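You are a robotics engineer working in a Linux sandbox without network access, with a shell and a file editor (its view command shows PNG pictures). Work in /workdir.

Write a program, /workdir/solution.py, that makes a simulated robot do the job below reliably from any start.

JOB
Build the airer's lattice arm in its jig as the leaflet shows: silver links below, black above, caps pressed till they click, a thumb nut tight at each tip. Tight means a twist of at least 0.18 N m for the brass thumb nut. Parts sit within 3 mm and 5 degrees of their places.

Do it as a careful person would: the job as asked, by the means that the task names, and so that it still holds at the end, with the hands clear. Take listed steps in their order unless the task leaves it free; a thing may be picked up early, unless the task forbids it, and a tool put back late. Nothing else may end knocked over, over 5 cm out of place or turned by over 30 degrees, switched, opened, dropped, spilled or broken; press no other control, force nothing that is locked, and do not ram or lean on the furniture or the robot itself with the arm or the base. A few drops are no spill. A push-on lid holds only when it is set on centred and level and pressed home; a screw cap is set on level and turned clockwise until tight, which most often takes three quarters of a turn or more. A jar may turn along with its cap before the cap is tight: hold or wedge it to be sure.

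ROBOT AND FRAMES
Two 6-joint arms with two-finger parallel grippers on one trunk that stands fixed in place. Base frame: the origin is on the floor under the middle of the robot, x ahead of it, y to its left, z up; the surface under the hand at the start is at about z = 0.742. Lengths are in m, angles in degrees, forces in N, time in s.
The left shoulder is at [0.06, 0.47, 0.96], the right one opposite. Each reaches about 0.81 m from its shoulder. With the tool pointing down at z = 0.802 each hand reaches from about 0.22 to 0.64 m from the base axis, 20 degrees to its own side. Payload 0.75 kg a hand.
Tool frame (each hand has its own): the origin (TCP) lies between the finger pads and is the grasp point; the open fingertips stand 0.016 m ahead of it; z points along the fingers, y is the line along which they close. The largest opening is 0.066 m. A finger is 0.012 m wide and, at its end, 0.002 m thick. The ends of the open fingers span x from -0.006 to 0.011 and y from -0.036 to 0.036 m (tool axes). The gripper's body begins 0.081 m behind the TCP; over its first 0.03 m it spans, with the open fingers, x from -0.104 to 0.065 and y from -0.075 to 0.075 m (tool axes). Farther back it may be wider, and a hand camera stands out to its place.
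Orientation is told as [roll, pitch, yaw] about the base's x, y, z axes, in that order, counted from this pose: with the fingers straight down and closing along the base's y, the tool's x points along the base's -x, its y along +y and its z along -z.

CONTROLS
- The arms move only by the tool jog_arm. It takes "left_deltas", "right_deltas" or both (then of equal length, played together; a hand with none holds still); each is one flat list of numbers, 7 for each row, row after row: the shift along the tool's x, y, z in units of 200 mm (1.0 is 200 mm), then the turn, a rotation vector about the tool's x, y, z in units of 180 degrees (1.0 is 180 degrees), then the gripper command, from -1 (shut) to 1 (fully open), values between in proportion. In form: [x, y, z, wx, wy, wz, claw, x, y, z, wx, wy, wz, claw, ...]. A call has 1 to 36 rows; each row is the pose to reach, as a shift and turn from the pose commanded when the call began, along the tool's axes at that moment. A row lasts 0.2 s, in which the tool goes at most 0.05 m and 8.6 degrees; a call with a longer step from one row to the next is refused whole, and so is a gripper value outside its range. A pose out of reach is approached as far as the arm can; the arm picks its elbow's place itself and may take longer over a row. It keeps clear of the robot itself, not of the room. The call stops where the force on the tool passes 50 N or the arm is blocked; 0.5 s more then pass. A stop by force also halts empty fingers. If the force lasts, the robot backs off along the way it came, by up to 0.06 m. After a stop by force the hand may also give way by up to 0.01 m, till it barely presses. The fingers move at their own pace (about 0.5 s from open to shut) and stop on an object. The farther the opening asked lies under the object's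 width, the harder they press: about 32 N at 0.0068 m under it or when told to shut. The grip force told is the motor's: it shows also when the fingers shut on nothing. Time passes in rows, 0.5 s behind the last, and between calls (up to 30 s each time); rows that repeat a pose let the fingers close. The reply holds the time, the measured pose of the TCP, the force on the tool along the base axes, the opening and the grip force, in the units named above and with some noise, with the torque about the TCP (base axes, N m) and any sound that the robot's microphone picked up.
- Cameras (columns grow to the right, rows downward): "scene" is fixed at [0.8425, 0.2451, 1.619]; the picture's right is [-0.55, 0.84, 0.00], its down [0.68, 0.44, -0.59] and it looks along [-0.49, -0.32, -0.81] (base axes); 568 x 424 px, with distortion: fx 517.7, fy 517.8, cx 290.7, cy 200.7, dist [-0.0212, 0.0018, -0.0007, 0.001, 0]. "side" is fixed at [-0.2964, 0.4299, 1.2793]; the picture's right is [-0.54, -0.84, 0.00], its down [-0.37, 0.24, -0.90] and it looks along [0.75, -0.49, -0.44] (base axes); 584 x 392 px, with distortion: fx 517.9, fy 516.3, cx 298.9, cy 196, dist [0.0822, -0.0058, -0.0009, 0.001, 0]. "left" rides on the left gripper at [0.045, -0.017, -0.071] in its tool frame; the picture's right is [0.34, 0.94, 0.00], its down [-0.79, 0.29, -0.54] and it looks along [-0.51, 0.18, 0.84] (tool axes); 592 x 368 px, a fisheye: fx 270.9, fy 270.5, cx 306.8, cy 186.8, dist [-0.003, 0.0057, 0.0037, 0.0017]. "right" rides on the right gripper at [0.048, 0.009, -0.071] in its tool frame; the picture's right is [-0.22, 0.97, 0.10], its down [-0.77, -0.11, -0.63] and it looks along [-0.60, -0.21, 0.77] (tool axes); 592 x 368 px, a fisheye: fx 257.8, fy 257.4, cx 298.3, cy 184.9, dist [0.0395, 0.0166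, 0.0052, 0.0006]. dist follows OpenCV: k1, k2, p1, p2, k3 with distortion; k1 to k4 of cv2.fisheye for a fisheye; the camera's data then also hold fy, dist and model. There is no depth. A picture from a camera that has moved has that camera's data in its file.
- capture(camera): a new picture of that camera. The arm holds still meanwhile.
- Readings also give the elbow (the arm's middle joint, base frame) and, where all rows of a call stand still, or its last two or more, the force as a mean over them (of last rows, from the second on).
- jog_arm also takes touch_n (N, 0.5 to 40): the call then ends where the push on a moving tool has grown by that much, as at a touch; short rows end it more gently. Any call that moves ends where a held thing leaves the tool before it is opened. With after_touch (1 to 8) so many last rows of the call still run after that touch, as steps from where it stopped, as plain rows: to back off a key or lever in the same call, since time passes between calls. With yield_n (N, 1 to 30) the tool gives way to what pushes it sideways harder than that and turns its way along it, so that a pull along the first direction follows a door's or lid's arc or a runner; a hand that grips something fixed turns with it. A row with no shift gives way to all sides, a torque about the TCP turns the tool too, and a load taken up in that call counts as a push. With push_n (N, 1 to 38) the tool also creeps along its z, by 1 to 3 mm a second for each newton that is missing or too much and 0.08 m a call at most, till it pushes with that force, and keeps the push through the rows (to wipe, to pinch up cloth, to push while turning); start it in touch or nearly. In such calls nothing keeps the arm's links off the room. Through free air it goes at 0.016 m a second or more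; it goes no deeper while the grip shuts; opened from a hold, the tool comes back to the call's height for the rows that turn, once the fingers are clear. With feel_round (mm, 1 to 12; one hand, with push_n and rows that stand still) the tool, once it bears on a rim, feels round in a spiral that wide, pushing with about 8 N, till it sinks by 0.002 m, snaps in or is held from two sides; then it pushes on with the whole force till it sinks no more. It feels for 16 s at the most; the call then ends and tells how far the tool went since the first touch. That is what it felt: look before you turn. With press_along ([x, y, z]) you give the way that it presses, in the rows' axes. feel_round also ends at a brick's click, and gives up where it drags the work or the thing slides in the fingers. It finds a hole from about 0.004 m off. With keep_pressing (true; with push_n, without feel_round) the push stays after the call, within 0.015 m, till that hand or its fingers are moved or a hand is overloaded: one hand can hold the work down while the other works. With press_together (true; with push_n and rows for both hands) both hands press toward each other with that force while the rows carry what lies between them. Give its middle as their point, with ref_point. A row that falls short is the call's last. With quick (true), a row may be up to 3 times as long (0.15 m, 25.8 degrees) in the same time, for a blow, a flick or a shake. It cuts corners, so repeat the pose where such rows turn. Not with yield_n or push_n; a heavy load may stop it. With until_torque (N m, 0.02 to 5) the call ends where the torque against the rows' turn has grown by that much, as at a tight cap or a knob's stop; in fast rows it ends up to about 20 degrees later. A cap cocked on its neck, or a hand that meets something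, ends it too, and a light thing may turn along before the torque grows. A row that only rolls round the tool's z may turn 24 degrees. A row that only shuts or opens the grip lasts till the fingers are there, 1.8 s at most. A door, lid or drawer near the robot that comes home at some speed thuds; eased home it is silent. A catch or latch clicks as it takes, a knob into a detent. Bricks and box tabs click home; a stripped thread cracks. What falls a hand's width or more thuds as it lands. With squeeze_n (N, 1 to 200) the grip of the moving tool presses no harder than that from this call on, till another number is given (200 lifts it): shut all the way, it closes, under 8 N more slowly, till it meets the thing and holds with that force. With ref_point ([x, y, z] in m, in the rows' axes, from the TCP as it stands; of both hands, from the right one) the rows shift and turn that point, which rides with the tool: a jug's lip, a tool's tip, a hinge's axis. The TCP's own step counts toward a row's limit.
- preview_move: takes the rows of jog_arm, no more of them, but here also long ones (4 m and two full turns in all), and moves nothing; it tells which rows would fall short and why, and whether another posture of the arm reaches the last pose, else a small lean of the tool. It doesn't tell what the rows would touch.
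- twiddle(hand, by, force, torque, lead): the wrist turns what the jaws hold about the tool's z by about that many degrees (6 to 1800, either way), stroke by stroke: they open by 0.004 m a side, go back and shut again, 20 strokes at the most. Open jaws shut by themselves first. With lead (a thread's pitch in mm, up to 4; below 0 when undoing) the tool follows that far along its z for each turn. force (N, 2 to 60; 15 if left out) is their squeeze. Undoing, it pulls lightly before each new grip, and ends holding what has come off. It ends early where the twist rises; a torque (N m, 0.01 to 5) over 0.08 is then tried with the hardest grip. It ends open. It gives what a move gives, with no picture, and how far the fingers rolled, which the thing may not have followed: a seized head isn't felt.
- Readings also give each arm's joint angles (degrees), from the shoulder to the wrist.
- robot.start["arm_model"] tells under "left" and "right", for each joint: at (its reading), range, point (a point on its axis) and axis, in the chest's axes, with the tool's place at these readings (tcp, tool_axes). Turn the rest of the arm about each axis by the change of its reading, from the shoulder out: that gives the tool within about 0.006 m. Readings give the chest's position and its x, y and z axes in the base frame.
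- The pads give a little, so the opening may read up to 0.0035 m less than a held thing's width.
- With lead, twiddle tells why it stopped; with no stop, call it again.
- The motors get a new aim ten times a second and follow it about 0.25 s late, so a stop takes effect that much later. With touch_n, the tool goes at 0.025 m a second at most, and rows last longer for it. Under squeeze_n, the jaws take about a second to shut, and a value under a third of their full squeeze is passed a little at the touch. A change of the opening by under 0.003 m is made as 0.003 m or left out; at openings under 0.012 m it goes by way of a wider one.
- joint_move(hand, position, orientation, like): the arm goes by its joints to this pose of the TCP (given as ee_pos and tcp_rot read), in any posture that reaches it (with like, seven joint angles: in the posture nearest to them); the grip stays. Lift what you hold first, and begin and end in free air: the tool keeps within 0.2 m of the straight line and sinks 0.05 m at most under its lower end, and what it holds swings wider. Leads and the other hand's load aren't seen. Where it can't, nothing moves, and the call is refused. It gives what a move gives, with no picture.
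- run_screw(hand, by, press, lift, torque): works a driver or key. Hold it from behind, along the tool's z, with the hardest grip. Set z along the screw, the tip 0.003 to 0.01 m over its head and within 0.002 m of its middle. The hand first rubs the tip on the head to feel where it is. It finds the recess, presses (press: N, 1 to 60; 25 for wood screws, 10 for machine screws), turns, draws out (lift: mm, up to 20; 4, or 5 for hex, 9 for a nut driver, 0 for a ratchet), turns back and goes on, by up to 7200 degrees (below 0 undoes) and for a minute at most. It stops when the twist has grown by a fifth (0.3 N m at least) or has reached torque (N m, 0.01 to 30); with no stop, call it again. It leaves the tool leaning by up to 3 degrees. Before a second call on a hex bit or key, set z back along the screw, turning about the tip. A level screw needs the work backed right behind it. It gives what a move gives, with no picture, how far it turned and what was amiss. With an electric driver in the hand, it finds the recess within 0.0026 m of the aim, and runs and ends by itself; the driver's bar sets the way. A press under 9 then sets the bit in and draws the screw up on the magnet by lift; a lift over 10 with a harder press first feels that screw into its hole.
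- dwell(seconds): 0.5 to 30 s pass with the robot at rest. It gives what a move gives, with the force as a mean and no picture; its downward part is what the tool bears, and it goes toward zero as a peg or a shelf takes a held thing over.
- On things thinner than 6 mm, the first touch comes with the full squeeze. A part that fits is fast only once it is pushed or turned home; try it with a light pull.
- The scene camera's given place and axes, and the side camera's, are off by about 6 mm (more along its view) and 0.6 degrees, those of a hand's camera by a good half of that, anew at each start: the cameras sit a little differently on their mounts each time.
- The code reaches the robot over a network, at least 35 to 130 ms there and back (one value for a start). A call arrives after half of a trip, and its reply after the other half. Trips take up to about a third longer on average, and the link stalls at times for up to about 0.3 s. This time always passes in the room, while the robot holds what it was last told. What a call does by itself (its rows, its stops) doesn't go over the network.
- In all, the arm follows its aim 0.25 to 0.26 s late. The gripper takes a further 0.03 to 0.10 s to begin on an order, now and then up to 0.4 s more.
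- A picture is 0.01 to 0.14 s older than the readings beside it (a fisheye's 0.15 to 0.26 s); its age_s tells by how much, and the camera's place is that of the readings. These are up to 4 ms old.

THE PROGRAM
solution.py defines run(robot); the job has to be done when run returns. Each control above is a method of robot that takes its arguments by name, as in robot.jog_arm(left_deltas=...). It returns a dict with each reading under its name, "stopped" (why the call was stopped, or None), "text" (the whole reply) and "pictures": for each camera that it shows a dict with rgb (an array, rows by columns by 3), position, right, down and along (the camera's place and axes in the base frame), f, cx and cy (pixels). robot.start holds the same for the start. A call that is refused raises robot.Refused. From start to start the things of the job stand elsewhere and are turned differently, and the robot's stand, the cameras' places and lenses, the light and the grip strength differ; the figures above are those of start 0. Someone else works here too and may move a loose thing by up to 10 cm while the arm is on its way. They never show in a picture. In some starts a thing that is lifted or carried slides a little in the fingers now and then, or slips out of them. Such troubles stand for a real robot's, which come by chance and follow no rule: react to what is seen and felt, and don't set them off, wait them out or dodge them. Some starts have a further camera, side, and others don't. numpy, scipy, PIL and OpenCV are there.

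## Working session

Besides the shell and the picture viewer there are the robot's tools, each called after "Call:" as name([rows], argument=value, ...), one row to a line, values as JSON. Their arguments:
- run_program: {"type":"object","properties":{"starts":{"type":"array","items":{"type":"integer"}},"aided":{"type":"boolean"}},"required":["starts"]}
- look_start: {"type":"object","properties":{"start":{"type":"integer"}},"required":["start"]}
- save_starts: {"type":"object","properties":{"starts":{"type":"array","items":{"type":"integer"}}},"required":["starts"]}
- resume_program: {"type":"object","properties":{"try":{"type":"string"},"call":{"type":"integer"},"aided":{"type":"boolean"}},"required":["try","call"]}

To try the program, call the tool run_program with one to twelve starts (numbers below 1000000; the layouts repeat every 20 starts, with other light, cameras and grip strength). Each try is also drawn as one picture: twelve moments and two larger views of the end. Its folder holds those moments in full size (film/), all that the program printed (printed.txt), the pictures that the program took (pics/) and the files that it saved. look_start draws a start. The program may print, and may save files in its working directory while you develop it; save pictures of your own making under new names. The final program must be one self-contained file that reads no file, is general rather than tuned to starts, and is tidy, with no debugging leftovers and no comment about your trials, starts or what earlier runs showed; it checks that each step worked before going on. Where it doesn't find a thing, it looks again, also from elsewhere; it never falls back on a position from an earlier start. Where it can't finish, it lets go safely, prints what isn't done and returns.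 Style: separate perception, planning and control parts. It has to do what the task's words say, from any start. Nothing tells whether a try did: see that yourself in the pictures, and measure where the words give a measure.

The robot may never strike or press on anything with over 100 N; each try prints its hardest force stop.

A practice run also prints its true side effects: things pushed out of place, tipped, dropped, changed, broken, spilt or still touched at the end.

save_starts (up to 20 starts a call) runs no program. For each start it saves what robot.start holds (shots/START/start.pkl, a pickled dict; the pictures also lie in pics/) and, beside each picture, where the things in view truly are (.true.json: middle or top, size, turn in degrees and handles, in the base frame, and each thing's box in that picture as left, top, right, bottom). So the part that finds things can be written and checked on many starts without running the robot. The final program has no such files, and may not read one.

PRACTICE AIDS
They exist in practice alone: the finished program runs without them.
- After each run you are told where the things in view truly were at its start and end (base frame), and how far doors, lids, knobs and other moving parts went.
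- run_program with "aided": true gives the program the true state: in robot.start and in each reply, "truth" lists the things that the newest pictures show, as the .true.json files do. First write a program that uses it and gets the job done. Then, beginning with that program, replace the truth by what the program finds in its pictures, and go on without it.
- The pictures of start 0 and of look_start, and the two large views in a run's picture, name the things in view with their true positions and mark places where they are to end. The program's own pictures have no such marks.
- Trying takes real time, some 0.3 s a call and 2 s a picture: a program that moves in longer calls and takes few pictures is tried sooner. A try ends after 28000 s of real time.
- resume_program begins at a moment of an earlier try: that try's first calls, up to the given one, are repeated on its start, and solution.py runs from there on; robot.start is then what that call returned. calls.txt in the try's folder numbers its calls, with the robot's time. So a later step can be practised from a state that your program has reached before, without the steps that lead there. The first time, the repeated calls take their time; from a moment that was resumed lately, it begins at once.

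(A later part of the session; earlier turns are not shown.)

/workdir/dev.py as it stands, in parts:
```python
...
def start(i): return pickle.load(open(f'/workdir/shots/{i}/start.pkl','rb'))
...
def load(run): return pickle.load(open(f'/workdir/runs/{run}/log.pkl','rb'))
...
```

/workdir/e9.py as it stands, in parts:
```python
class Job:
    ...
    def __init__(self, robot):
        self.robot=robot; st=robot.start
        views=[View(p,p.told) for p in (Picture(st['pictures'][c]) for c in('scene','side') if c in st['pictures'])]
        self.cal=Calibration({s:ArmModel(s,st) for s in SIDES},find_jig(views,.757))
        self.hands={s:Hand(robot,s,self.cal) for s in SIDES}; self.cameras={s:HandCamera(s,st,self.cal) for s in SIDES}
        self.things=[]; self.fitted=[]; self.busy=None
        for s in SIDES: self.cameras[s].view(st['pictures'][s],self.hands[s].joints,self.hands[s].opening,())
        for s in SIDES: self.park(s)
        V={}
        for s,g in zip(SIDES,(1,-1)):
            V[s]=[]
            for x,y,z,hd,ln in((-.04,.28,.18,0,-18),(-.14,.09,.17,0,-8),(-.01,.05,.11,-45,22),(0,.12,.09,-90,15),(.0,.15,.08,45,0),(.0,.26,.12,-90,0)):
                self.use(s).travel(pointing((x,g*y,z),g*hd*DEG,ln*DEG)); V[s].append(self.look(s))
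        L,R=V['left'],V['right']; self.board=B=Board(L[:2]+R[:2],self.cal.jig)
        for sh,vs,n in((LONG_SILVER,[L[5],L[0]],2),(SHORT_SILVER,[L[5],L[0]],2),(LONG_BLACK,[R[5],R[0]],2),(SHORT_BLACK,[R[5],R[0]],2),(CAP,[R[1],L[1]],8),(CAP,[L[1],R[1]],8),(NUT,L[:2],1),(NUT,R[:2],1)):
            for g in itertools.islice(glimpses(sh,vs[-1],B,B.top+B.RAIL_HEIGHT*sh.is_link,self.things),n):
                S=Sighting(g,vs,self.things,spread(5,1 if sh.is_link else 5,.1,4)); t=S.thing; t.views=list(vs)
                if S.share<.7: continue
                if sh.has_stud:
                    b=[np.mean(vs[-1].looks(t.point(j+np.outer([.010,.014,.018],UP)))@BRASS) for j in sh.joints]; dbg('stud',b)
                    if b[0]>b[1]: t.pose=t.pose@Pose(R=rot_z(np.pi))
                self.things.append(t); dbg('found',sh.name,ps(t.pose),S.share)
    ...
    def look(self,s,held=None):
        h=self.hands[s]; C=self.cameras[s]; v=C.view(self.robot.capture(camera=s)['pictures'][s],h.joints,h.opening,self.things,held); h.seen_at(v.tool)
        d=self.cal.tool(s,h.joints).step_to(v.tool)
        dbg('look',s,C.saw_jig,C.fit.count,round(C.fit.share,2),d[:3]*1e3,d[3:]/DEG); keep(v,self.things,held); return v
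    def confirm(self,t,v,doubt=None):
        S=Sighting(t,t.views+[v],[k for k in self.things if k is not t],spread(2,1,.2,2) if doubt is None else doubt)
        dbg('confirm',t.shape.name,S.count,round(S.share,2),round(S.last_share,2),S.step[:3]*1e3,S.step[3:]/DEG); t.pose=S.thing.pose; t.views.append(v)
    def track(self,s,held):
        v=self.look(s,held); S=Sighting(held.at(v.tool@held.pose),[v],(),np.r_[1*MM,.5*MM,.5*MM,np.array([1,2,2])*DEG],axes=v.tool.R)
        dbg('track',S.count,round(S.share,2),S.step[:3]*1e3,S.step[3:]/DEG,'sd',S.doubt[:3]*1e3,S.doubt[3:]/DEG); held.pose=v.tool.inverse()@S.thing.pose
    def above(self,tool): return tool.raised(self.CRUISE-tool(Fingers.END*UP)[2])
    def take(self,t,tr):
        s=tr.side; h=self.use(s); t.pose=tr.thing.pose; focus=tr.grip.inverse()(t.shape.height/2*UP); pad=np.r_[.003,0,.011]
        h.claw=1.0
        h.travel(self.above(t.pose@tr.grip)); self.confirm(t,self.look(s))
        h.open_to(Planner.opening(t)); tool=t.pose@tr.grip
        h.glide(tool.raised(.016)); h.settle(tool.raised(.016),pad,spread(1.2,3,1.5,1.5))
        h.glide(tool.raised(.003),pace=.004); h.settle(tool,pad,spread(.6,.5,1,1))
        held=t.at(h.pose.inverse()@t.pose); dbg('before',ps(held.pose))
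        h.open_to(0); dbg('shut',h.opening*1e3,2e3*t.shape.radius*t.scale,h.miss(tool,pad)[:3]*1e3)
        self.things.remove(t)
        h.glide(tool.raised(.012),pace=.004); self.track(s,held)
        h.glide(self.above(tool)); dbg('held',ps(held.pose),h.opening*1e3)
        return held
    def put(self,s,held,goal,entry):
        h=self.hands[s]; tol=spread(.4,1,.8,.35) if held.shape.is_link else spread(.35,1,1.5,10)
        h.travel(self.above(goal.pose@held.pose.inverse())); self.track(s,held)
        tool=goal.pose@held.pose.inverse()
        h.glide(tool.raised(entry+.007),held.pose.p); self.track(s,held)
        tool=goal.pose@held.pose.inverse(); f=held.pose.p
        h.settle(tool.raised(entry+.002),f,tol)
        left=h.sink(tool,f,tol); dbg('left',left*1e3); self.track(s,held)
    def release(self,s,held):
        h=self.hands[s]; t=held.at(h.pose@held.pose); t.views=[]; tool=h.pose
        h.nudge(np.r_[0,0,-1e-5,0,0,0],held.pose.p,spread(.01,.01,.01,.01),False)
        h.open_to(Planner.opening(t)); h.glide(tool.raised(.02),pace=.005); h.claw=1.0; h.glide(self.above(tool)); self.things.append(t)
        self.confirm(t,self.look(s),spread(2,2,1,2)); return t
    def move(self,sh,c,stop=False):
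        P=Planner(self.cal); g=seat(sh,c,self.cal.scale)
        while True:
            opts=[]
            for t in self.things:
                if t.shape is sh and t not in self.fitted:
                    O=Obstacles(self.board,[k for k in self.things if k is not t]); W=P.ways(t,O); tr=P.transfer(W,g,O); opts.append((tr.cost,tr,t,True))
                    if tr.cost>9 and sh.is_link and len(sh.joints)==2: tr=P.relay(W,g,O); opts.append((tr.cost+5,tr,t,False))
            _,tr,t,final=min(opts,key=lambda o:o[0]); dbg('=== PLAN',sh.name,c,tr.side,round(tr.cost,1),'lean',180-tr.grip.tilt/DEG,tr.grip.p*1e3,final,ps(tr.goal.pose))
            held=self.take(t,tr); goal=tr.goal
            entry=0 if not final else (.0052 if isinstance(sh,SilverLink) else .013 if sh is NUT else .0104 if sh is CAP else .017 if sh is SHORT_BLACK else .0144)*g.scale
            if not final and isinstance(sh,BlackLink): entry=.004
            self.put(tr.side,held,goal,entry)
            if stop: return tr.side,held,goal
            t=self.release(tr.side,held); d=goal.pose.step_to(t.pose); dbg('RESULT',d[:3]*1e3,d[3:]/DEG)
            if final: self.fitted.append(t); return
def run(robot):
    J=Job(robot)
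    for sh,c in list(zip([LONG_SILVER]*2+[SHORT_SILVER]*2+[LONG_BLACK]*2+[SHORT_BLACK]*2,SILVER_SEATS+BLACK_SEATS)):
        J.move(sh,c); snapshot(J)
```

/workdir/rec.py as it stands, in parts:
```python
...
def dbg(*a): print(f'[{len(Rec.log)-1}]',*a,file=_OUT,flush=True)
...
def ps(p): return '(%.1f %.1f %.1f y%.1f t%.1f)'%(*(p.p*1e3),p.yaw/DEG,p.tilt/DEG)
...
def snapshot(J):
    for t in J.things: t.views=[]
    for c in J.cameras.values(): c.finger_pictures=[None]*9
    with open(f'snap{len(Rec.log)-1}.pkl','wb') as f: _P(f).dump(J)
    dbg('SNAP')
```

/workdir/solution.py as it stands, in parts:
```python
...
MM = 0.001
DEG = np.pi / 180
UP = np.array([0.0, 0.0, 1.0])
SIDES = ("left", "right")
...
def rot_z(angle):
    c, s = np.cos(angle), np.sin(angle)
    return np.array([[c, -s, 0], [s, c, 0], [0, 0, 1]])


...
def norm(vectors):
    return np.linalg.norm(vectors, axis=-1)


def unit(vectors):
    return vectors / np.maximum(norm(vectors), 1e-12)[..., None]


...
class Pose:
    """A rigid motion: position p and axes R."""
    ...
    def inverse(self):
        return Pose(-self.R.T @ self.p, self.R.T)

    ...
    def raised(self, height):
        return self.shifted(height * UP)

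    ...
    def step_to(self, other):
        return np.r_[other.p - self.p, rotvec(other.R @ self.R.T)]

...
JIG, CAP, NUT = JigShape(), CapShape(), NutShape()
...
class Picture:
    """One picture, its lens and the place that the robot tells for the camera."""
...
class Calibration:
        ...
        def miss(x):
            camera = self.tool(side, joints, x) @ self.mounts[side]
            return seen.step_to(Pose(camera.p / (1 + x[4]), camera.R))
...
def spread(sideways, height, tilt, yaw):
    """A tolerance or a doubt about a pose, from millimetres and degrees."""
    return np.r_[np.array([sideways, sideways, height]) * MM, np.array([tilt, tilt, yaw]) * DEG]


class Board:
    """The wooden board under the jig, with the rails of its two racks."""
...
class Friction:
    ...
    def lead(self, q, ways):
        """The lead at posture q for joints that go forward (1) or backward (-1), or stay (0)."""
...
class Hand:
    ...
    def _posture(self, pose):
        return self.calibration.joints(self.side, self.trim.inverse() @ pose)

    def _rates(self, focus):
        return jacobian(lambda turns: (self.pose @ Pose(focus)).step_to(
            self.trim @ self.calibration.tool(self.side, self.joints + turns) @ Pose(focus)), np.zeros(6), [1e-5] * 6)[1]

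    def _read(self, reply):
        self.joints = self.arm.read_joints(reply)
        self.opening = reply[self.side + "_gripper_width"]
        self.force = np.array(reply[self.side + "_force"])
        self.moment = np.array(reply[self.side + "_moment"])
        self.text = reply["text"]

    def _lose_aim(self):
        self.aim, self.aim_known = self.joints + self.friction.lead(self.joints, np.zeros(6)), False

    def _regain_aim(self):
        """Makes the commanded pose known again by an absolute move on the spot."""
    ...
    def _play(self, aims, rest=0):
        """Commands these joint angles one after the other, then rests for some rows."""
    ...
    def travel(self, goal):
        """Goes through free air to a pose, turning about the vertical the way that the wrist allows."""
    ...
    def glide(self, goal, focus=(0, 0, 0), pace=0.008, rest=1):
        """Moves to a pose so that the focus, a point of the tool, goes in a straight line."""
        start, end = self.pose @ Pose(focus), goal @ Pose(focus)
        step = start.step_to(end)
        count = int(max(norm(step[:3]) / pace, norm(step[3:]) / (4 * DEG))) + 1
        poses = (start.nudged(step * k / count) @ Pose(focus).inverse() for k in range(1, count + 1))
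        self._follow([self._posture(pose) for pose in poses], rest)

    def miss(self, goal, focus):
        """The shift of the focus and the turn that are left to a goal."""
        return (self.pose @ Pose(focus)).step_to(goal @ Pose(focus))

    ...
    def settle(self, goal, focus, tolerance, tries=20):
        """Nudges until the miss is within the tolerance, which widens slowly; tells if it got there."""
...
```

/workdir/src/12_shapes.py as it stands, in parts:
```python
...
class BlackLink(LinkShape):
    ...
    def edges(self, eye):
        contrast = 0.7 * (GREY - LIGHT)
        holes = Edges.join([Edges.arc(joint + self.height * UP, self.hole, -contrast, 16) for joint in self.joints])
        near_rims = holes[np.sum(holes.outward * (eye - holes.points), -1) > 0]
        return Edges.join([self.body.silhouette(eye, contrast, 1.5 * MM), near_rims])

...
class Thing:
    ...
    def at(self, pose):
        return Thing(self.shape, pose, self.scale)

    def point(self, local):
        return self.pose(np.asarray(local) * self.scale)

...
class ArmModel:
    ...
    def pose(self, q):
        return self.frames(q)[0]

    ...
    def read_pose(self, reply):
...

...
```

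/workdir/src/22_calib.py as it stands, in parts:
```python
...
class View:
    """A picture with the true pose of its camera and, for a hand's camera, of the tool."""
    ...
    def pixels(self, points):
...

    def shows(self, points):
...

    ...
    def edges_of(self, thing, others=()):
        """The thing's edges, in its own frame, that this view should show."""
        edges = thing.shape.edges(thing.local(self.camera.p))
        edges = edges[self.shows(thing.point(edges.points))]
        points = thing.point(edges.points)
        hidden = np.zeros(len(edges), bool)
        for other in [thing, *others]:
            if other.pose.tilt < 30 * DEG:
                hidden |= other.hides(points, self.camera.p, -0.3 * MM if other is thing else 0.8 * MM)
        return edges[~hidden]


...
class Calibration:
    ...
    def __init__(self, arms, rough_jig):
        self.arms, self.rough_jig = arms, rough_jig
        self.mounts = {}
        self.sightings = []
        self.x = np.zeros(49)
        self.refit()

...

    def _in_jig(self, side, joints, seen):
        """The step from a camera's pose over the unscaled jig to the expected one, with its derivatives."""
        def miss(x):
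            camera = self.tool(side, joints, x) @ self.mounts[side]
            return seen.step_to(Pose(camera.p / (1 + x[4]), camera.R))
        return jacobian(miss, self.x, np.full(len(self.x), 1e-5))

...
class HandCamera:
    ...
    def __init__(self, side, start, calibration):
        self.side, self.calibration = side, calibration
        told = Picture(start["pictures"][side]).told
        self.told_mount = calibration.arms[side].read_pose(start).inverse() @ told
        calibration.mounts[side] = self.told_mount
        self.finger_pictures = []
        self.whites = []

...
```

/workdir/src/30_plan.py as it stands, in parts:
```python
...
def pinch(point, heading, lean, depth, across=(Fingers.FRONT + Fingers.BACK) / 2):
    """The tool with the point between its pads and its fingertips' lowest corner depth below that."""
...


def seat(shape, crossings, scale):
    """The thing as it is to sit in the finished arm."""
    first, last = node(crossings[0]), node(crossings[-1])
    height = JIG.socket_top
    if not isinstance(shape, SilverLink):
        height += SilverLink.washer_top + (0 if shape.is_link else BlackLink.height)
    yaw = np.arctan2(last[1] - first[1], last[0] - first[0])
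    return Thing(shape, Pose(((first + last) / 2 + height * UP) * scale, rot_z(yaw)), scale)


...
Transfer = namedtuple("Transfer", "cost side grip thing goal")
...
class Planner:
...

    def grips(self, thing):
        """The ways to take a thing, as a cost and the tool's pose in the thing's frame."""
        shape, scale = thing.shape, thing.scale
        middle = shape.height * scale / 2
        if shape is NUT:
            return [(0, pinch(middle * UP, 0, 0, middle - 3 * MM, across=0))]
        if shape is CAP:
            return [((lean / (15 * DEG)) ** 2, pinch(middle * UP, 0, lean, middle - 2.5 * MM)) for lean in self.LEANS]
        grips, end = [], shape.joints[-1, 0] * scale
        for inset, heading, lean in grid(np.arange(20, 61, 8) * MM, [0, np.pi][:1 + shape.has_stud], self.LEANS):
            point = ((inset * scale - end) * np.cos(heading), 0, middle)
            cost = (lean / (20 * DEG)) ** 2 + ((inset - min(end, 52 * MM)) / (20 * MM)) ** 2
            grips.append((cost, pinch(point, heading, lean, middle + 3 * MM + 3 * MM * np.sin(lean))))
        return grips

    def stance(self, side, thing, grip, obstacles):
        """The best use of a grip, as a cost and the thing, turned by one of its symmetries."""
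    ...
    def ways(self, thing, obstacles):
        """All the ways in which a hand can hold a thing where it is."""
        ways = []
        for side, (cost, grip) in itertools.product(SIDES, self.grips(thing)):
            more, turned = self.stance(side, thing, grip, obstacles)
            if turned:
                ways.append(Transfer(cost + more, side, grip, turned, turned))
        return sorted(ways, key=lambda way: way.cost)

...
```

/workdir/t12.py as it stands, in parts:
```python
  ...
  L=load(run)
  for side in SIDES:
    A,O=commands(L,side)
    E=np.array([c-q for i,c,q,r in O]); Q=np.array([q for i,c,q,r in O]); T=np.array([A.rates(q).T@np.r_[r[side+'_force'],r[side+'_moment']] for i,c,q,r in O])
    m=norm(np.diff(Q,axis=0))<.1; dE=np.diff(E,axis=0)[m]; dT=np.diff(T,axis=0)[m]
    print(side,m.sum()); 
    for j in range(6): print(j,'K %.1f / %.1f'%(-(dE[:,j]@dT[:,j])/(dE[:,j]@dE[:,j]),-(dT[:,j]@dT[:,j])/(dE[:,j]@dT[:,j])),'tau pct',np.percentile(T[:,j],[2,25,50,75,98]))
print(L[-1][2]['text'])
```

View /workdir/v/a.png

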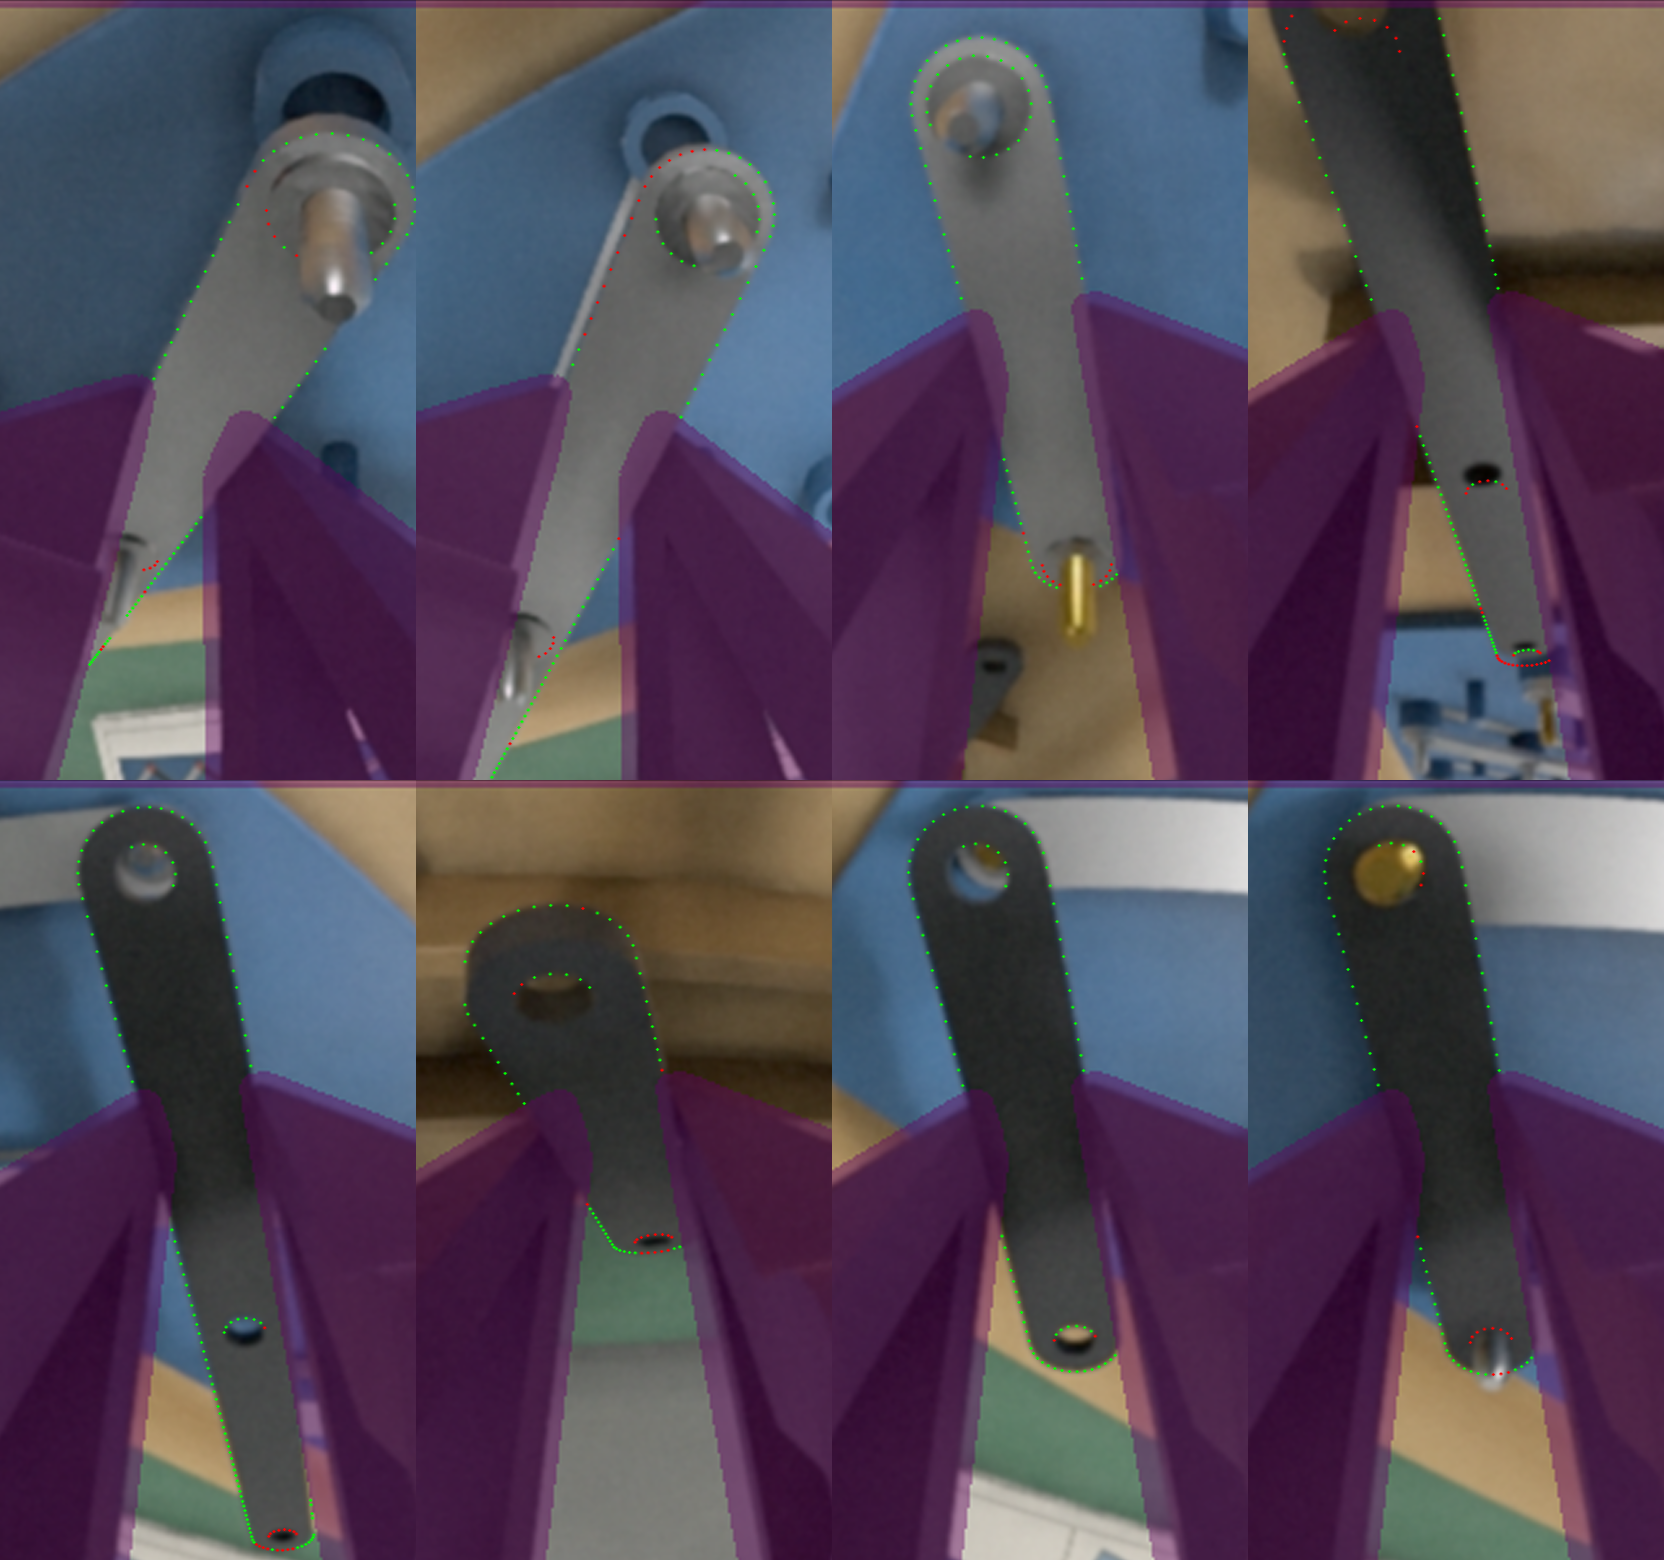

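```bash
cd /workdir && python - <<'E'
p='src/12_shapes.py'; s=open(p).read()
s=s.replace('''        near_rims = holes[np.sum(holes.outward * (eye - holes.points), -1) > 0]
''','''        sight = unit(eye - holes.points)
        near_rims = holes[(np.sum(holes.outward * sight, -1) > -0.05) & (sight[:, 2] > 0.68)]
''')
open(p,'w').write(s)
p='src/22_calib.py'; s=open(p).read()
s=s.replace('''        edges = edges[self.shows(thing.point(edges.points))]
        points = thing.point(edges.points)
''','''        pixels = self.pixels(thing.point(edges.points))
        apart = np.diff(np.cumsum(norm(np.diff(pixels, axis=0, prepend=0))) // 2.5, prepend=0) > 0
        edges = edges[apart & self.picture.shows(pixels)]
        points = thing.point(edges.points)
''')
s=s.replace("        self.mounts = {}\n","        self.mounts, self.lenses = {}, {}\n")
s=s.replace('''        told = Picture(start["pictures"][side]).told
        self.told_mount = calibration.arms[side].read_pose(start).inverse() @ told
''','''        calibration.lenses[side] = Picture(start["pictures"][side])
        self.told_mount = calibration.arms[side].read_pose(start).inverse() @ calibration.lenses[side].told
''')
s=s.replace('''    def _in_jig(''','''    def in_sight(self, side, points):
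        """Whether points of the tool's frame are all in the picture of the hand's camera."""
        return View(self.lenses[side], self.mounts[side]).shows(points).all()

    def _in_jig(''')
open(p,'w').write(s)
p='src/30_plan.py'; s=open(p).read()
s=s.replace("def grips(self, thing):","def grips(self, side, thing):")
s=s.replace("np.arange(20, 61, 8) * MM","np.arange(20, 46, 5) * MM")
s=s.replace('''            cost = (lean / (20 * DEG)) ** 2 + ((inset - min(end, 52 * MM)) / (20 * MM)) ** 2
            grips.append((cost, pinch(point, heading, lean, middle + 3 * MM + 3 * MM * np.sin(lean))))
''','''            grip = pinch(point, heading, lean, middle + 3 * MM + 3 * MM * np.sin(lean))
            near_end = grip.inverse()([(-(end + 11 * MM) * np.cos(heading), 0, middle)])
            cost = (lean / (20 * DEG)) ** 2 + ((inset - 37 * MM) / (15 * MM)) ** 2
            grips.append((cost + 4 * (not self.calibration.in_sight(side, near_end)), grip))
''')
s=s.replace('''        for side, (cost, grip) in itertools.product(SIDES, self.grips(thing)):
            more, turned = self.stance(side, thing, grip, obstacles)
            if turned:
                ways.append(Transfer(cost + more, side, grip, turned, turned))
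''','''        for side in SIDES:
            for cost, grip in self.grips(side, thing):
                more, turned = self.stance(side, thing, grip, obstacles)
                if turned:
                    ways.append(Transfer(cost + more, side, grip, turned, turned))
''')
open(p,'w').write(s)
p='e9.py'; s=open(p).read()
s=s.replace("((-.04,.28,.18,0,-18),(-.14,.09,.17,0,-8),(-.01,.05,.11,-45,22),(0,.12,.09,-90,15),(.0,.15,.08,45,0),(.0,.26,.12,-90,0))","((-.01,.05,.12,-45,22),(0,.12,.09,-90,15),(.0,.15,.08,45,0),(-.13,.07,.17,0,-6),(-.03,.28,.18,0,-16),(-.04,.34,.14,-90,0))")
s=s.replace("Board(L[:2]+R[:2]","Board(L[3:5]+R[3:5]").replace("L[0]","L[4]").replace("R[0]","R[4]").replace("L[1]","L[3]").replace("R[1]","R[3]").replace("L[:2]","[L[4],L[3]]").replace("R[:2]","[R[4],R[3]]")
s=s.replace("h.travel(self.above(t.pose@tr.grip)); self.confirm","h.travel(self.above(t.pose@tr.grip@Pose((.015*t.shape.is_link,0,0)))); self.confirm")
s=s.replace("spread(2,1,.2,2) if doubt is None else doubt)","spread(1,.5,.2,1) if doubt is None else doubt,((4,2),(2,)) if doubt is None else((8,4),(3,2)))")
s=s.replace("np.r_[1*MM,.5*MM,.5*MM,np.array([1,2,2])*DEG],axes=v.tool.R)","spread(.3,.05,.05,.3),((2.5,2),))")
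s=s.replace("""        held=t.at(h.pose.inverse()@t.pose); dbg('before',ps(held.pose))
""","""        P=h.pose.inverse()@t.pose; dbg('before',ps(P)); pt=P(tr.grip(pad)); R=P.R
        if t.shape.is_link: R=R@rot_z(-R[1,0]/R[1,1])
        held=t.at(Pose(pt*[1,0,1],R)@Pose(-tr.grip(pad)))
""")
s=s.replace("""        h.glide(tool.raised(entry+.007),held.pose.p); self.track(s,held)
        tool=goal.pose@held.pose.inverse(); f=held.pose.p
""","""        h.glide(tool.raised(entry+.007),held.pose.p); self.track(s,held)
        tool=goal.pose@held.pose.inverse(); f=held.pose.p
        h.settle(tool.raised(entry+.004),f,tol*2)
""").replace("held.pose.inverse())); self.track(s,held)","held.pose.inverse()))")
s=s.replace("""        while True:
            opts=[]""","""        if not isinstance(sh,SilverLink):
            pins=np.concatenate([t.point(t.shape.joints) for t in self.fitted if isinstance(t.shape,SilverLink)]); Q=np.array([pins[np.argmin(norm(pins-j))] for j in g.point(sh.joints)])
            d=Q[-1]-Q[0]; g.pose=Pose(np.r_[Q.mean(0)[:2],g.pose.p[2]],rot_z(np.arctan2(d[1],d[0]))); dbg('pins',((Q-g.point(sh.joints))[:,:2]*1e3).ravel())
        while True:
            opts=[]""")
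s=s.replace("        J.move(sh,c); snapshot(J)","        J.move(sh,c)\n    snapshot(J)")
open(p,'w').write(s)
E
sed -i 's/    height = JIG.socket_top/    height = JIG.seat/' src/30_plan.py
sed -i 's/    for t in J.things: t.views=\[\]/    for t in J.fitted: t.views=[]/' rec.py
cat src/*.py e9.py rec.py > solution.py; python -c "exec(open('solution.py').read())"; rm -f dev.txt
```

```text
(no output)
```

Call:
run_program(starts=[0,1,4], aided=true)

```text
start 0: the program ran to its end; ended at 490 s after 364 calls; force stops 0; side effects: none; picture: runs/011_start0/film.png
truly, at the start (base frame, m): long silver link middle [0.459, 0.272, 0.773], turned 99.0 degrees; long silver link middle [0.427, 0.278, 0.773], turned 100.0 degrees; short silver link middle [0.371, 0.268, 0.775], turned 57.0 degrees; short silver link middle [0.318, 0.274, 0.775], turned -93.0 degrees; long black link middle [0.49, -0.329, 0.769], turned 99.0 degrees; long black link middle [0.441, -0.324, 0.769], turned 92.0 degrees; short black link middle [0.396, -0.327, 0.769], turned -69.0 degrees; short black link middle [0.346, -0.329, 0.769], turned -104.0 degrees; red pivot cap middle [0.305, 0.079, 0.759], turned -165.0 degrees; red pivot cap middle [0.272, -0.043, 0.748], turned 62.0 degrees; red pivot cap middle [0.309, -0.052, 0.759], turned -50.0 degrees; red pivot cap middle [0.323, -0.123, 0.759], turned -29.0 degrees; red pivot cap middle [0.342, 0.038, 0.759], turned 68.0 degrees; red pivot cap middle [0.366, 0.012, 0.759], turned 56.0 degrees; brass thumb nut middle [0.29, 0.167, 0.759], turned 177.0 degrees; red pivot cap middle [0.344, -0.064, 0.759], turned -175.0 degrees
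truly, at the end (base frame, m): long silver link middle [0.459, -0.083, 0.78], turned 132.0 degrees; long silver link middle [0.455, 0.031, 0.78], turned 132.0 degrees; short silver link middle [0.476, 0.117, 0.781], turned -48.0 degrees; short silver link middle [0.439, -0.17, 0.781], turned 132.0 degrees; long black link middle [0.46, -0.083, 0.78], turned 52.0 degrees; long black link middle [0.455, 0.031, 0.78], turned 52.0 degrees; short black link middle [0.428, 0.116, 0.78], turned -128.0 degrees; short black link middle [0.487, -0.168, 0.78], turned -128.0 degrees; red pivot cap middle [0.305, 0.079, 0.759], turned -165.0 degrees; red pivot cap middle [0.272, -0.043, 0.748], turned 62.0 degrees; red pivot cap middle [0.309, -0.052, 0.759], turned -50.0 degrees; red pivot cap middle [0.323, -0.123, 0.759], turned -29.0 degrees; red pivot cap middle [0.343, 0.038, 0.759], turned 68.0 degrees; red pivot cap middle [0.366, 0.012, 0.759], turned 56.0 degrees; brass thumb nut middle [0.29, 0.167, 0.759], turned 177.0 degrees; red pivot cap middle [0.344, -0.064, 0.759], turned -175.0 degrees

start 1: the program ran to its end; ended at 586 s after 441 calls; force stops 0; side effects: none; picture: runs/011_start1/film.png
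truly, at the start (base frame, m): long silver link middle [0.532, 0.341, 0.78], turned 112.0 degrees; long silver link middle [0.479, 0.338, 0.78], turned 105.0 degrees; short silver link middle [0.418, 0.332, 0.781], turned -121.0 degrees; short silver link middle [0.368, 0.328, 0.781], turned 94.0 degrees; long black link middle [0.556, -0.301, 0.775], turned -99.0 degrees; long black link middle [0.513, -0.308, 0.775], turned -103.0 degrees; short black link middle [0.461, -0.309, 0.775], turned -91.0 degrees; short black link middle [0.414, -0.308, 0.775], turned 118.0 degrees; red pivot cap middle [0.326, 0.091, 0.754], turned 100.0 degrees; red pivot cap middle [0.371, 0.061, 0.766], turned 123.0 degrees; red pivot cap middle [0.371, -0.004, 0.766], turned -161.0 degrees; red pivot cap middle [0.361, -0.086, 0.766], turned -93.0 degrees; red pivot cap middle [0.409, 0.129, 0.766], turned -113.0 degrees; red pivot cap middle [0.377, 0.024, 0.766], turned -8.0 degrees; brass thumb nut middle [0.356, 0.228, 0.765], turned 35.0 degrees; red pivot cap middle [0.414, -0.021, 0.766], turned 94.0 degrees
truly, at the end (base frame, m): long silver link middle [0.519, -0.04, 0.786], turned 134.0 degrees; long silver link middle [0.511, 0.076, 0.786], turned 134.0 degrees; short silver link middle [0.501, -0.129, 0.787], turned 134.0 degrees; short silver link middle [0.53, 0.165, 0.787], turned -46.0 degrees; long black link middle [0.512, 0.076, 0.787], turned -126.0 degrees; long black link middle [0.52, -0.04, 0.787], turned -126.0 degrees; short black link middle [0.482, 0.161, 0.787], turned -126.0 degrees; short black link middle [0.55, -0.126, 0.787], turned -126.0 degrees; red pivot cap middle [0.326, 0.091, 0.754], turned 100.0 degrees; red pivot cap middle [0.371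, 0.061, 0.766], turned 123.0 degrees; red pivot cap middle [0.371, -0.004, 0.766], turned -161.0 degrees; red pivot cap middle [0.361, -0.086, 0.766], turned -93.0 degrees; red pivot cap middle [0.409, 0.129, 0.766], turned -113.0 degrees; red pivot cap middle [0.377, 0.024, 0.766], turned -8.0 degrees; brass thumb nut middle [0.356, 0.227, 0.765], turned 35.0 degrees; red pivot cap middle [0.414, -0.021, 0.766], turned 94.0 degrees

start 4: the program ran to its end; ended at 504 s after 394 calls; force stops 0; side effects: none; picture: runs/011_start4/film.png
truly, at the start (base frame, m): long silver link middle [0.495, 0.276, 0.763], turned 111.0 degrees; long silver link middle [0.442, 0.289, 0.763], turned 102.0 degrees; short silver link middle [0.372, 0.281, 0.764], turned 96.0 degrees; short silver link middle [0.328, 0.273, 0.764], turned -104.0 degrees; long black link middle [0.528, -0.353, 0.758], turned -90.0 degrees; long black link middle [0.478, -0.355, 0.758], turned -92.0 degrees; short black link middle [0.43, -0.356, 0.758], turned -103.0 degrees; short black link middle [0.384, -0.359, 0.758], turned -108.0 degrees; red pivot cap middle [0.316, 0.102, 0.748], turned 18.0 degrees; red pivot cap middle [0.328, -0.033, 0.748], turned 159.0 degrees; red pivot cap middle [0.34, -0.076, 0.748], turned -8.0 degrees; red pivot cap middle [0.315, -0.181, 0.737], turned 113.0 degrees; red pivot cap middle [0.35, 0.088, 0.748], turned 104.0 degrees; red pivot cap middle [0.377, -0.035, 0.748], turned 83.0 degrees; brass thumb nut middle [0.354, 0.155, 0.748], turned -38.0 degrees; red pivot cap middle [0.371, -0.077, 0.748], turned -50.0 degrees
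truly, at the end (base frame, m): long silver link middle [0.489, -0.095, 0.769], turned 134.0 degrees; long silver link middle [0.481, 0.02, 0.769], turned 134.0 degrees; short silver link middle [0.499, 0.109, 0.77], turned -46.0 degrees; short silver link middle [0.471, -0.183, 0.77], turned 133.0 degrees; long black link middle [0.48, 0.02, 0.769], turned -126.0 degrees; long black link middle [0.489, -0.095, 0.769], turned -126.0 degrees; short black link middle [0.45, 0.105, 0.769], turned -126.0 degrees; short black link middle [0.52, -0.18, 0.769], turned -126.0 degrees; red pivot cap middle [0.316, 0.102, 0.748], turned 18.0 degrees; red pivot cap middle [0.328, -0.033, 0.748], turned 159.0 degrees; red pivot cap middle [0.34, -0.076, 0.748], turned -8.0 degrees; red pivot cap middle [0.315, -0.181, 0.737], turned 113.0 degrees; red pivot cap middle [0.35, 0.088, 0.748], turned 104.0 degrees; red pivot cap middle [0.377, -0.035, 0.748], turned 83.0 degrees; brass thumb nut middle [0.354, 0.155, 0.748], turned -38.0 degrees; red pivot cap middle [0.371, -0.077, 0.748], turned -50.0 degrees
```

```bash
cd /workdir && for i in 0 1 4; do grep -E 'PLAN|RESULT|\] left|TEXT|SNAP|pins|Error' runs/011_start$i/dev.txt | sed 's/  */ /g; s/=== PLAN//; s/ link (.*)) / /; s/\[[^]]*\] \(True\|False\).*/\1/' | awk '/lean/{printf "\n"} {printf "%s ",$0}'; echo; done
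```

```text
[29]  long silver left 2.7 lean 20.0 True [58] left -0.25575623495620486 [64] RESULT [ 0.25 -0.51 0.2 ] [-0.16 0.21 0.01] 
[64]  long silver left 0.3 lean 5.0 True [92] left -0.49761601598606253 [98] RESULT [ 0.42 -0.53 -0.17] [-0.06 0.1 0.06] 
[98]  short silver left 0.9 lean 0.0 False [126] left 1.489867601403204 [132] RESULT [-0.18 1.06 0.73] [0.02 0.31 0.12] 
[132]  short silver right 0.7 lean 0.0 True [160] left 0.5550027911420656 [166] RESULT [ 0.37 -0.05 -0.21] [-0.22 0.17 0.03] 
[166]  short silver left 2.5 lean 15.0 True [202] left -1.1478466305560893 [208] RESULT [ 0.13 -0.63 0.08] [-0.22 0.09 -0.01] [208] pins [-0.02 0.09 0.14 -0.04 -0.13 -0.04] 
[208]  long black right 1.3 lean 15.0 True [241] left 0.0213602628616541 [247] RESULT [ 1.32 0.99 -0.24] [-0.06 -0.16 -0.31] [247] pins [ 0.22 0.29 -0.11 -0.19 -0.11 -0.1 ] 
[247]  long black right 0.4 lean 0.0 True [277] left -0.25117626618497213 [283] RESULT [ 0.97 0.82 -0.11] [-0.18 -0.23 0.12] [283] pins [ 0.03 0.04 -0.03 -0.04] 
[283]  short black right 6.2 lean 35.00000000000003 True [321] left 1.296363896557705 [327] RESULT [ 0.91 2.13 -0.11] [-0.13 0.2 0.11] [327] pins [-0.21 -0.25 0.21 0.25] 
[327]  short black right 0.2 lean 0.0 True [358] left 0.5921179263843126 [364] RESULT [1.01 0.28 0.18] [0.12 0.33 0.42] [364] SNAP 

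[29]  long silver left 2.9 lean 25.0 True [71] left -1.284107364386328 [77] RESULT [ 0.35 -0.72 -0.15] [-0.45 0.46 -0.07] 
[77]  long silver left 0.4 lean 5.0 True [107] left -0.24735386269595339 [113] RESULT [ 0.79 -0.68 -0.46] [-0.06 -0.16 -0.08] 
[113]  short silver left 3.4 lean 0.0 False [142] left -0.650088682284708 [148] RESULT [ 0.41 -0.84 -0.2 ] [-0.34 0.42 -0.05] 
[148]  short silver right 2.6 lean 20.0 True [187] left -0.18876042506588314 [193] RESULT [ 0.6 -0.26 -0.62] [-0.53 0.49 -0.09] 
[193]  short silver left 1.1 lean 5.0 True [220] left -1.26491246246495 [226] RESULT [ 0.44 -0.74 -0.41] [-0.23 -0.21 -0.18] [226] pins [-0.09 0.05 0.28 0.02 -0.19 -0.07] 
[226]  long black right 3.9 lean 30.0 True [256] left 1.3380294862702022 [262] RESULT [0.42 0.55 0.36] [-0.17 0.18 -0.22] [262] pins [ 0.26 0.26 -0.23 -0.19 -0.03 -0.08] 
[262]  long black right 1.0 lean 10.000000000000028 True [298] left 0.05714753098274433 [304] RESULT [0.85 1.35 0.46] [-0.25 0.32 0.02] [304] pins [ 0.07 0.08 -0.07 -0.08] 
[304]  short black right 3.2 lean 20.0 False [338] left 5.242285218852226 [344] RESULT [0.17 1.06 0.9 ] [-0.1 0.23 -0.31] 
[344]  short black left 0.7 lean 0.0 True [394] left -0.06447343108653691 [400] RESULT [ 0.29 -0.64 -0.64] [-0.07 0.75 -0.23] [400] pins [-0.22 -0.26 0.22 0.26] 
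[400]  short black right 1.5 lean 15.0 True [435] left -0.3297958791869948 [441] RESULT [0.87 0.56 0.46] [-0.36 0.27 0.29] [441] SNAP 

[29]  long silver left 4.5 lean 30.0 True [66] left -0.7782776877925304 [72] RESULT [-0.02 -0.62 0.19] [-0.22 0.24 -0.04] 
[72]  long silver left 0.6 lean 10.000000000000028 True [101] left -1.2585247298520335 [107] RESULT [ 0.51 -0.23 0.05] [ 0.21 -0.2 -0.05] 
[107]  short silver left 1.4 lean 0.0 False [135] left 0.06481657381508452 [141] RESULT [ 0.47 -0.94 0.09] [-0.48 0.02 -0.24] 
[141]  short silver right 1.1 lean 10.000000000000028 True [168] left 0.5524633973953419 [174] RESULT [ 0.45 0.21 -0.07] [ 0.39 -0.32 -0.11] 
[174]  short silver left 1.4 lean 5.0 True [208] left 0.4258493351377186 [214] RESULT [ 0.43 -0.47 0.3 ] [ 0.17 0.19 -0.23] [214] pins [-0.17 -0.16 0.22 0.18 -0.05 -0.02] 
[214]  long black right 1.6 lean 15.0 True [252] left -0.1216691036498227 [258] RESULT [ 0.39 0.16 -0.49] [ 0.09 -0.33 0. ] [258] pins [ 0.38 0.47 -0.34 -0.42 -0.05 -0.04] 
[258]  long black right 0.4 lean 0.0 True [298] left 0.391373473978697 [304] RESULT [ 0.87 0.14 -0.5 ] [ 0.21 -0.43 0.15] [304] pins [ 0.04 0.04 -0.04 -0.04] 
[304]  short black right 6.2 lean 35.00000000000003 True [338] left 16.466164676582718 [344] RESULT [-1.7 0.36 14.61] [ 0.92 -0.86 0.41] [344] pins [-0.35 -0.41 0.35 0.41] 
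[344]  short black right 0.4 lean 0.0 True [388] left 1.196056646889536 [394] RESULT [1.12 0.09 0.07] [-0.02 -0.01 -0.17] [394] SNAP 
```

```bash
cd /workdir
cat >> rec.py <<'E'
def restore(robot,path):
    class U(_pk.Unpickler):
        def persistent_load(s,n): return robot if n=='robot' else globals()[n]
    return U(open(path,'rb')).load()
E
cat > e10.py <<'E'
def run(robot):
    J=restore(robot,'/workdir/runs/011_start0/snap364.pkl')
    def state(h,tool,f,tag): m=h.miss(tool,f); dbg(tag,m[:3]*1e3,m[3:]/DEG,h.force,h.moment,h.opening*1e3)
    for c,mode in(((-1,2),'own'),((0,1),'push'),((-1,-2),'none')):
        s,held,goal=J.move(CAP,[c],True); h=J.hands[s]; tool=goal.pose@held.pose.inverse(); f=held.pose.p
        if mode=='own':
            K=np.array([43,265,227,78,37,10.4]); 
            for F in(5,10,15,20,25,30,35):
                tau=h._rates(f).T@np.r_[0,0,-F,0,0,0]; q=h._posture(tool.raised(-h.miss(tool,f)[2]))
                h._play([q+tau/K+h.friction.lead(q,np.sign(tau)*(abs(tau)>.3))],1); state(h,tool,f,F); dbg((h.aim-h.joints)/DEG,tau)
            h._play([h.joints+h.friction.lead(h.joints,np.zeros(6))])
        if mode=='push':
            for F in(10,20,30):
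                r=robot.jog_arm(**{s+'_deltas':[0,0,0,0,0,0,-1]*10},push_n=F,press_along=(h.pose.R.T@-UP).tolist()); h._read(r); state(h,tool,f,F)
            h._lose_aim(); h._regain_aim(); state(h,tool,f,'relaxed')
        J.track(s,held); t=J.release(s,held); J.fitted.append(t); dbg('RESULT',goal.pose.step_to(t.pose)[:3]*1e3)
    s,held,goal=J.move(NUT,[(0,3)],True); h=J.hands[s]; tool=goal.pose@held.pose.inverse(); f=held.pose.p
    for k in range(4):
        r=robot.twiddle(hand=s,by=360,force=20,torque=.3,lead=1); h._read(r); state(h,tool,f,'tw'); dbg(h.joints/DEG); J.look(s)
    snapshot(J)
E
cat src/*.py e9.py e10.py rec.py > solution.py
```

```text
(no output)
```

Call:
resume_program(try="011_start0", call=364, aided=true)

```text
start 0: the program ran to its end; ended at 819 s after 212 calls; force stops 0; side effects: lattice jig is still touched; lattice pinned2 is still touched; lattice nut0 is still touched; lattice plain2 is still touched; picture: runs/012_start0/film.png
truly, at the start (base frame, m): long silver link middle [0.459, 0.272, 0.773], turned 99.0 degrees; long silver link middle [0.427, 0.278, 0.773], turned 100.0 degrees; short silver link middle [0.371, 0.268, 0.775], turned 57.0 degrees; short silver link middle [0.318, 0.274, 0.775], turned -93.0 degrees; long black link middle [0.49, -0.329, 0.769], turned 99.0 degrees; long black link middle [0.441, -0.324, 0.769], turned 92.0 degrees; short black link middle [0.396, -0.327, 0.769], turned -69.0 degrees; short black link middle [0.346, -0.329, 0.769], turned -104.0 degrees; red pivot cap middle [0.305, 0.079, 0.759], turned -165.0 degrees; red pivot cap middle [0.272, -0.043, 0.748], turned 62.0 degrees; red pivot cap middle [0.309, -0.052, 0.759], turned -50.0 degrees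; red pivot cap middle [0.323, -0.123, 0.759], turned -29.0 degrees; red pivot cap middle [0.342, 0.038, 0.759], turned 68.0 degrees; red pivot cap middle [0.366, 0.012, 0.759], turned 56.0 degrees; brass thumb nut middle [0.29, 0.167, 0.759], turned 177.0 degrees; red pivot cap middle [0.344, -0.064, 0.759], turned -175.0 degrees
truly, at the end (base frame, m): long silver link middle [0.459, -0.087, 0.78], turned 132.0 degrees; long silver link middle [0.454, 0.028, 0.78], turned 132.0 degrees; short silver link middle [0.474, 0.113, 0.782], turned -48.0 degrees; short silver link middle [0.438, -0.173, 0.781], turned 132.0 degrees; long black link middle [0.459, -0.086, 0.781], turned 53.0 degrees; long black link middle [0.454, 0.027, 0.781], turned 53.0 degrees; short black link middle [0.426, 0.112, 0.781], turned -128.0 degrees; short black link middle [0.486, -0.172, 0.78], turned -127.0 degrees; red pivot cap middle [0.453, 0.027, 0.789], turned -151.0 degrees; red pivot cap middle [0.272, -0.043, 0.748], turned 62.0 degrees; red pivot cap middle [0.369, -0.021, 0.759], turned -34.0 degrees; red pivot cap middle [0.323, -0.123, 0.759], turned -29.0 degrees; red pivot cap middle [0.403, 0.082, 0.79], turned -18.0 degrees; red pivot cap middle [0.367, 0.012, 0.759], turned 56.0 degrees; brass thumb nut middle [0.448, 0.14, 0.795], turned 18.0 degrees; red pivot cap middle [0.344, -0.064, 0.759], turned -175.0 degrees
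```

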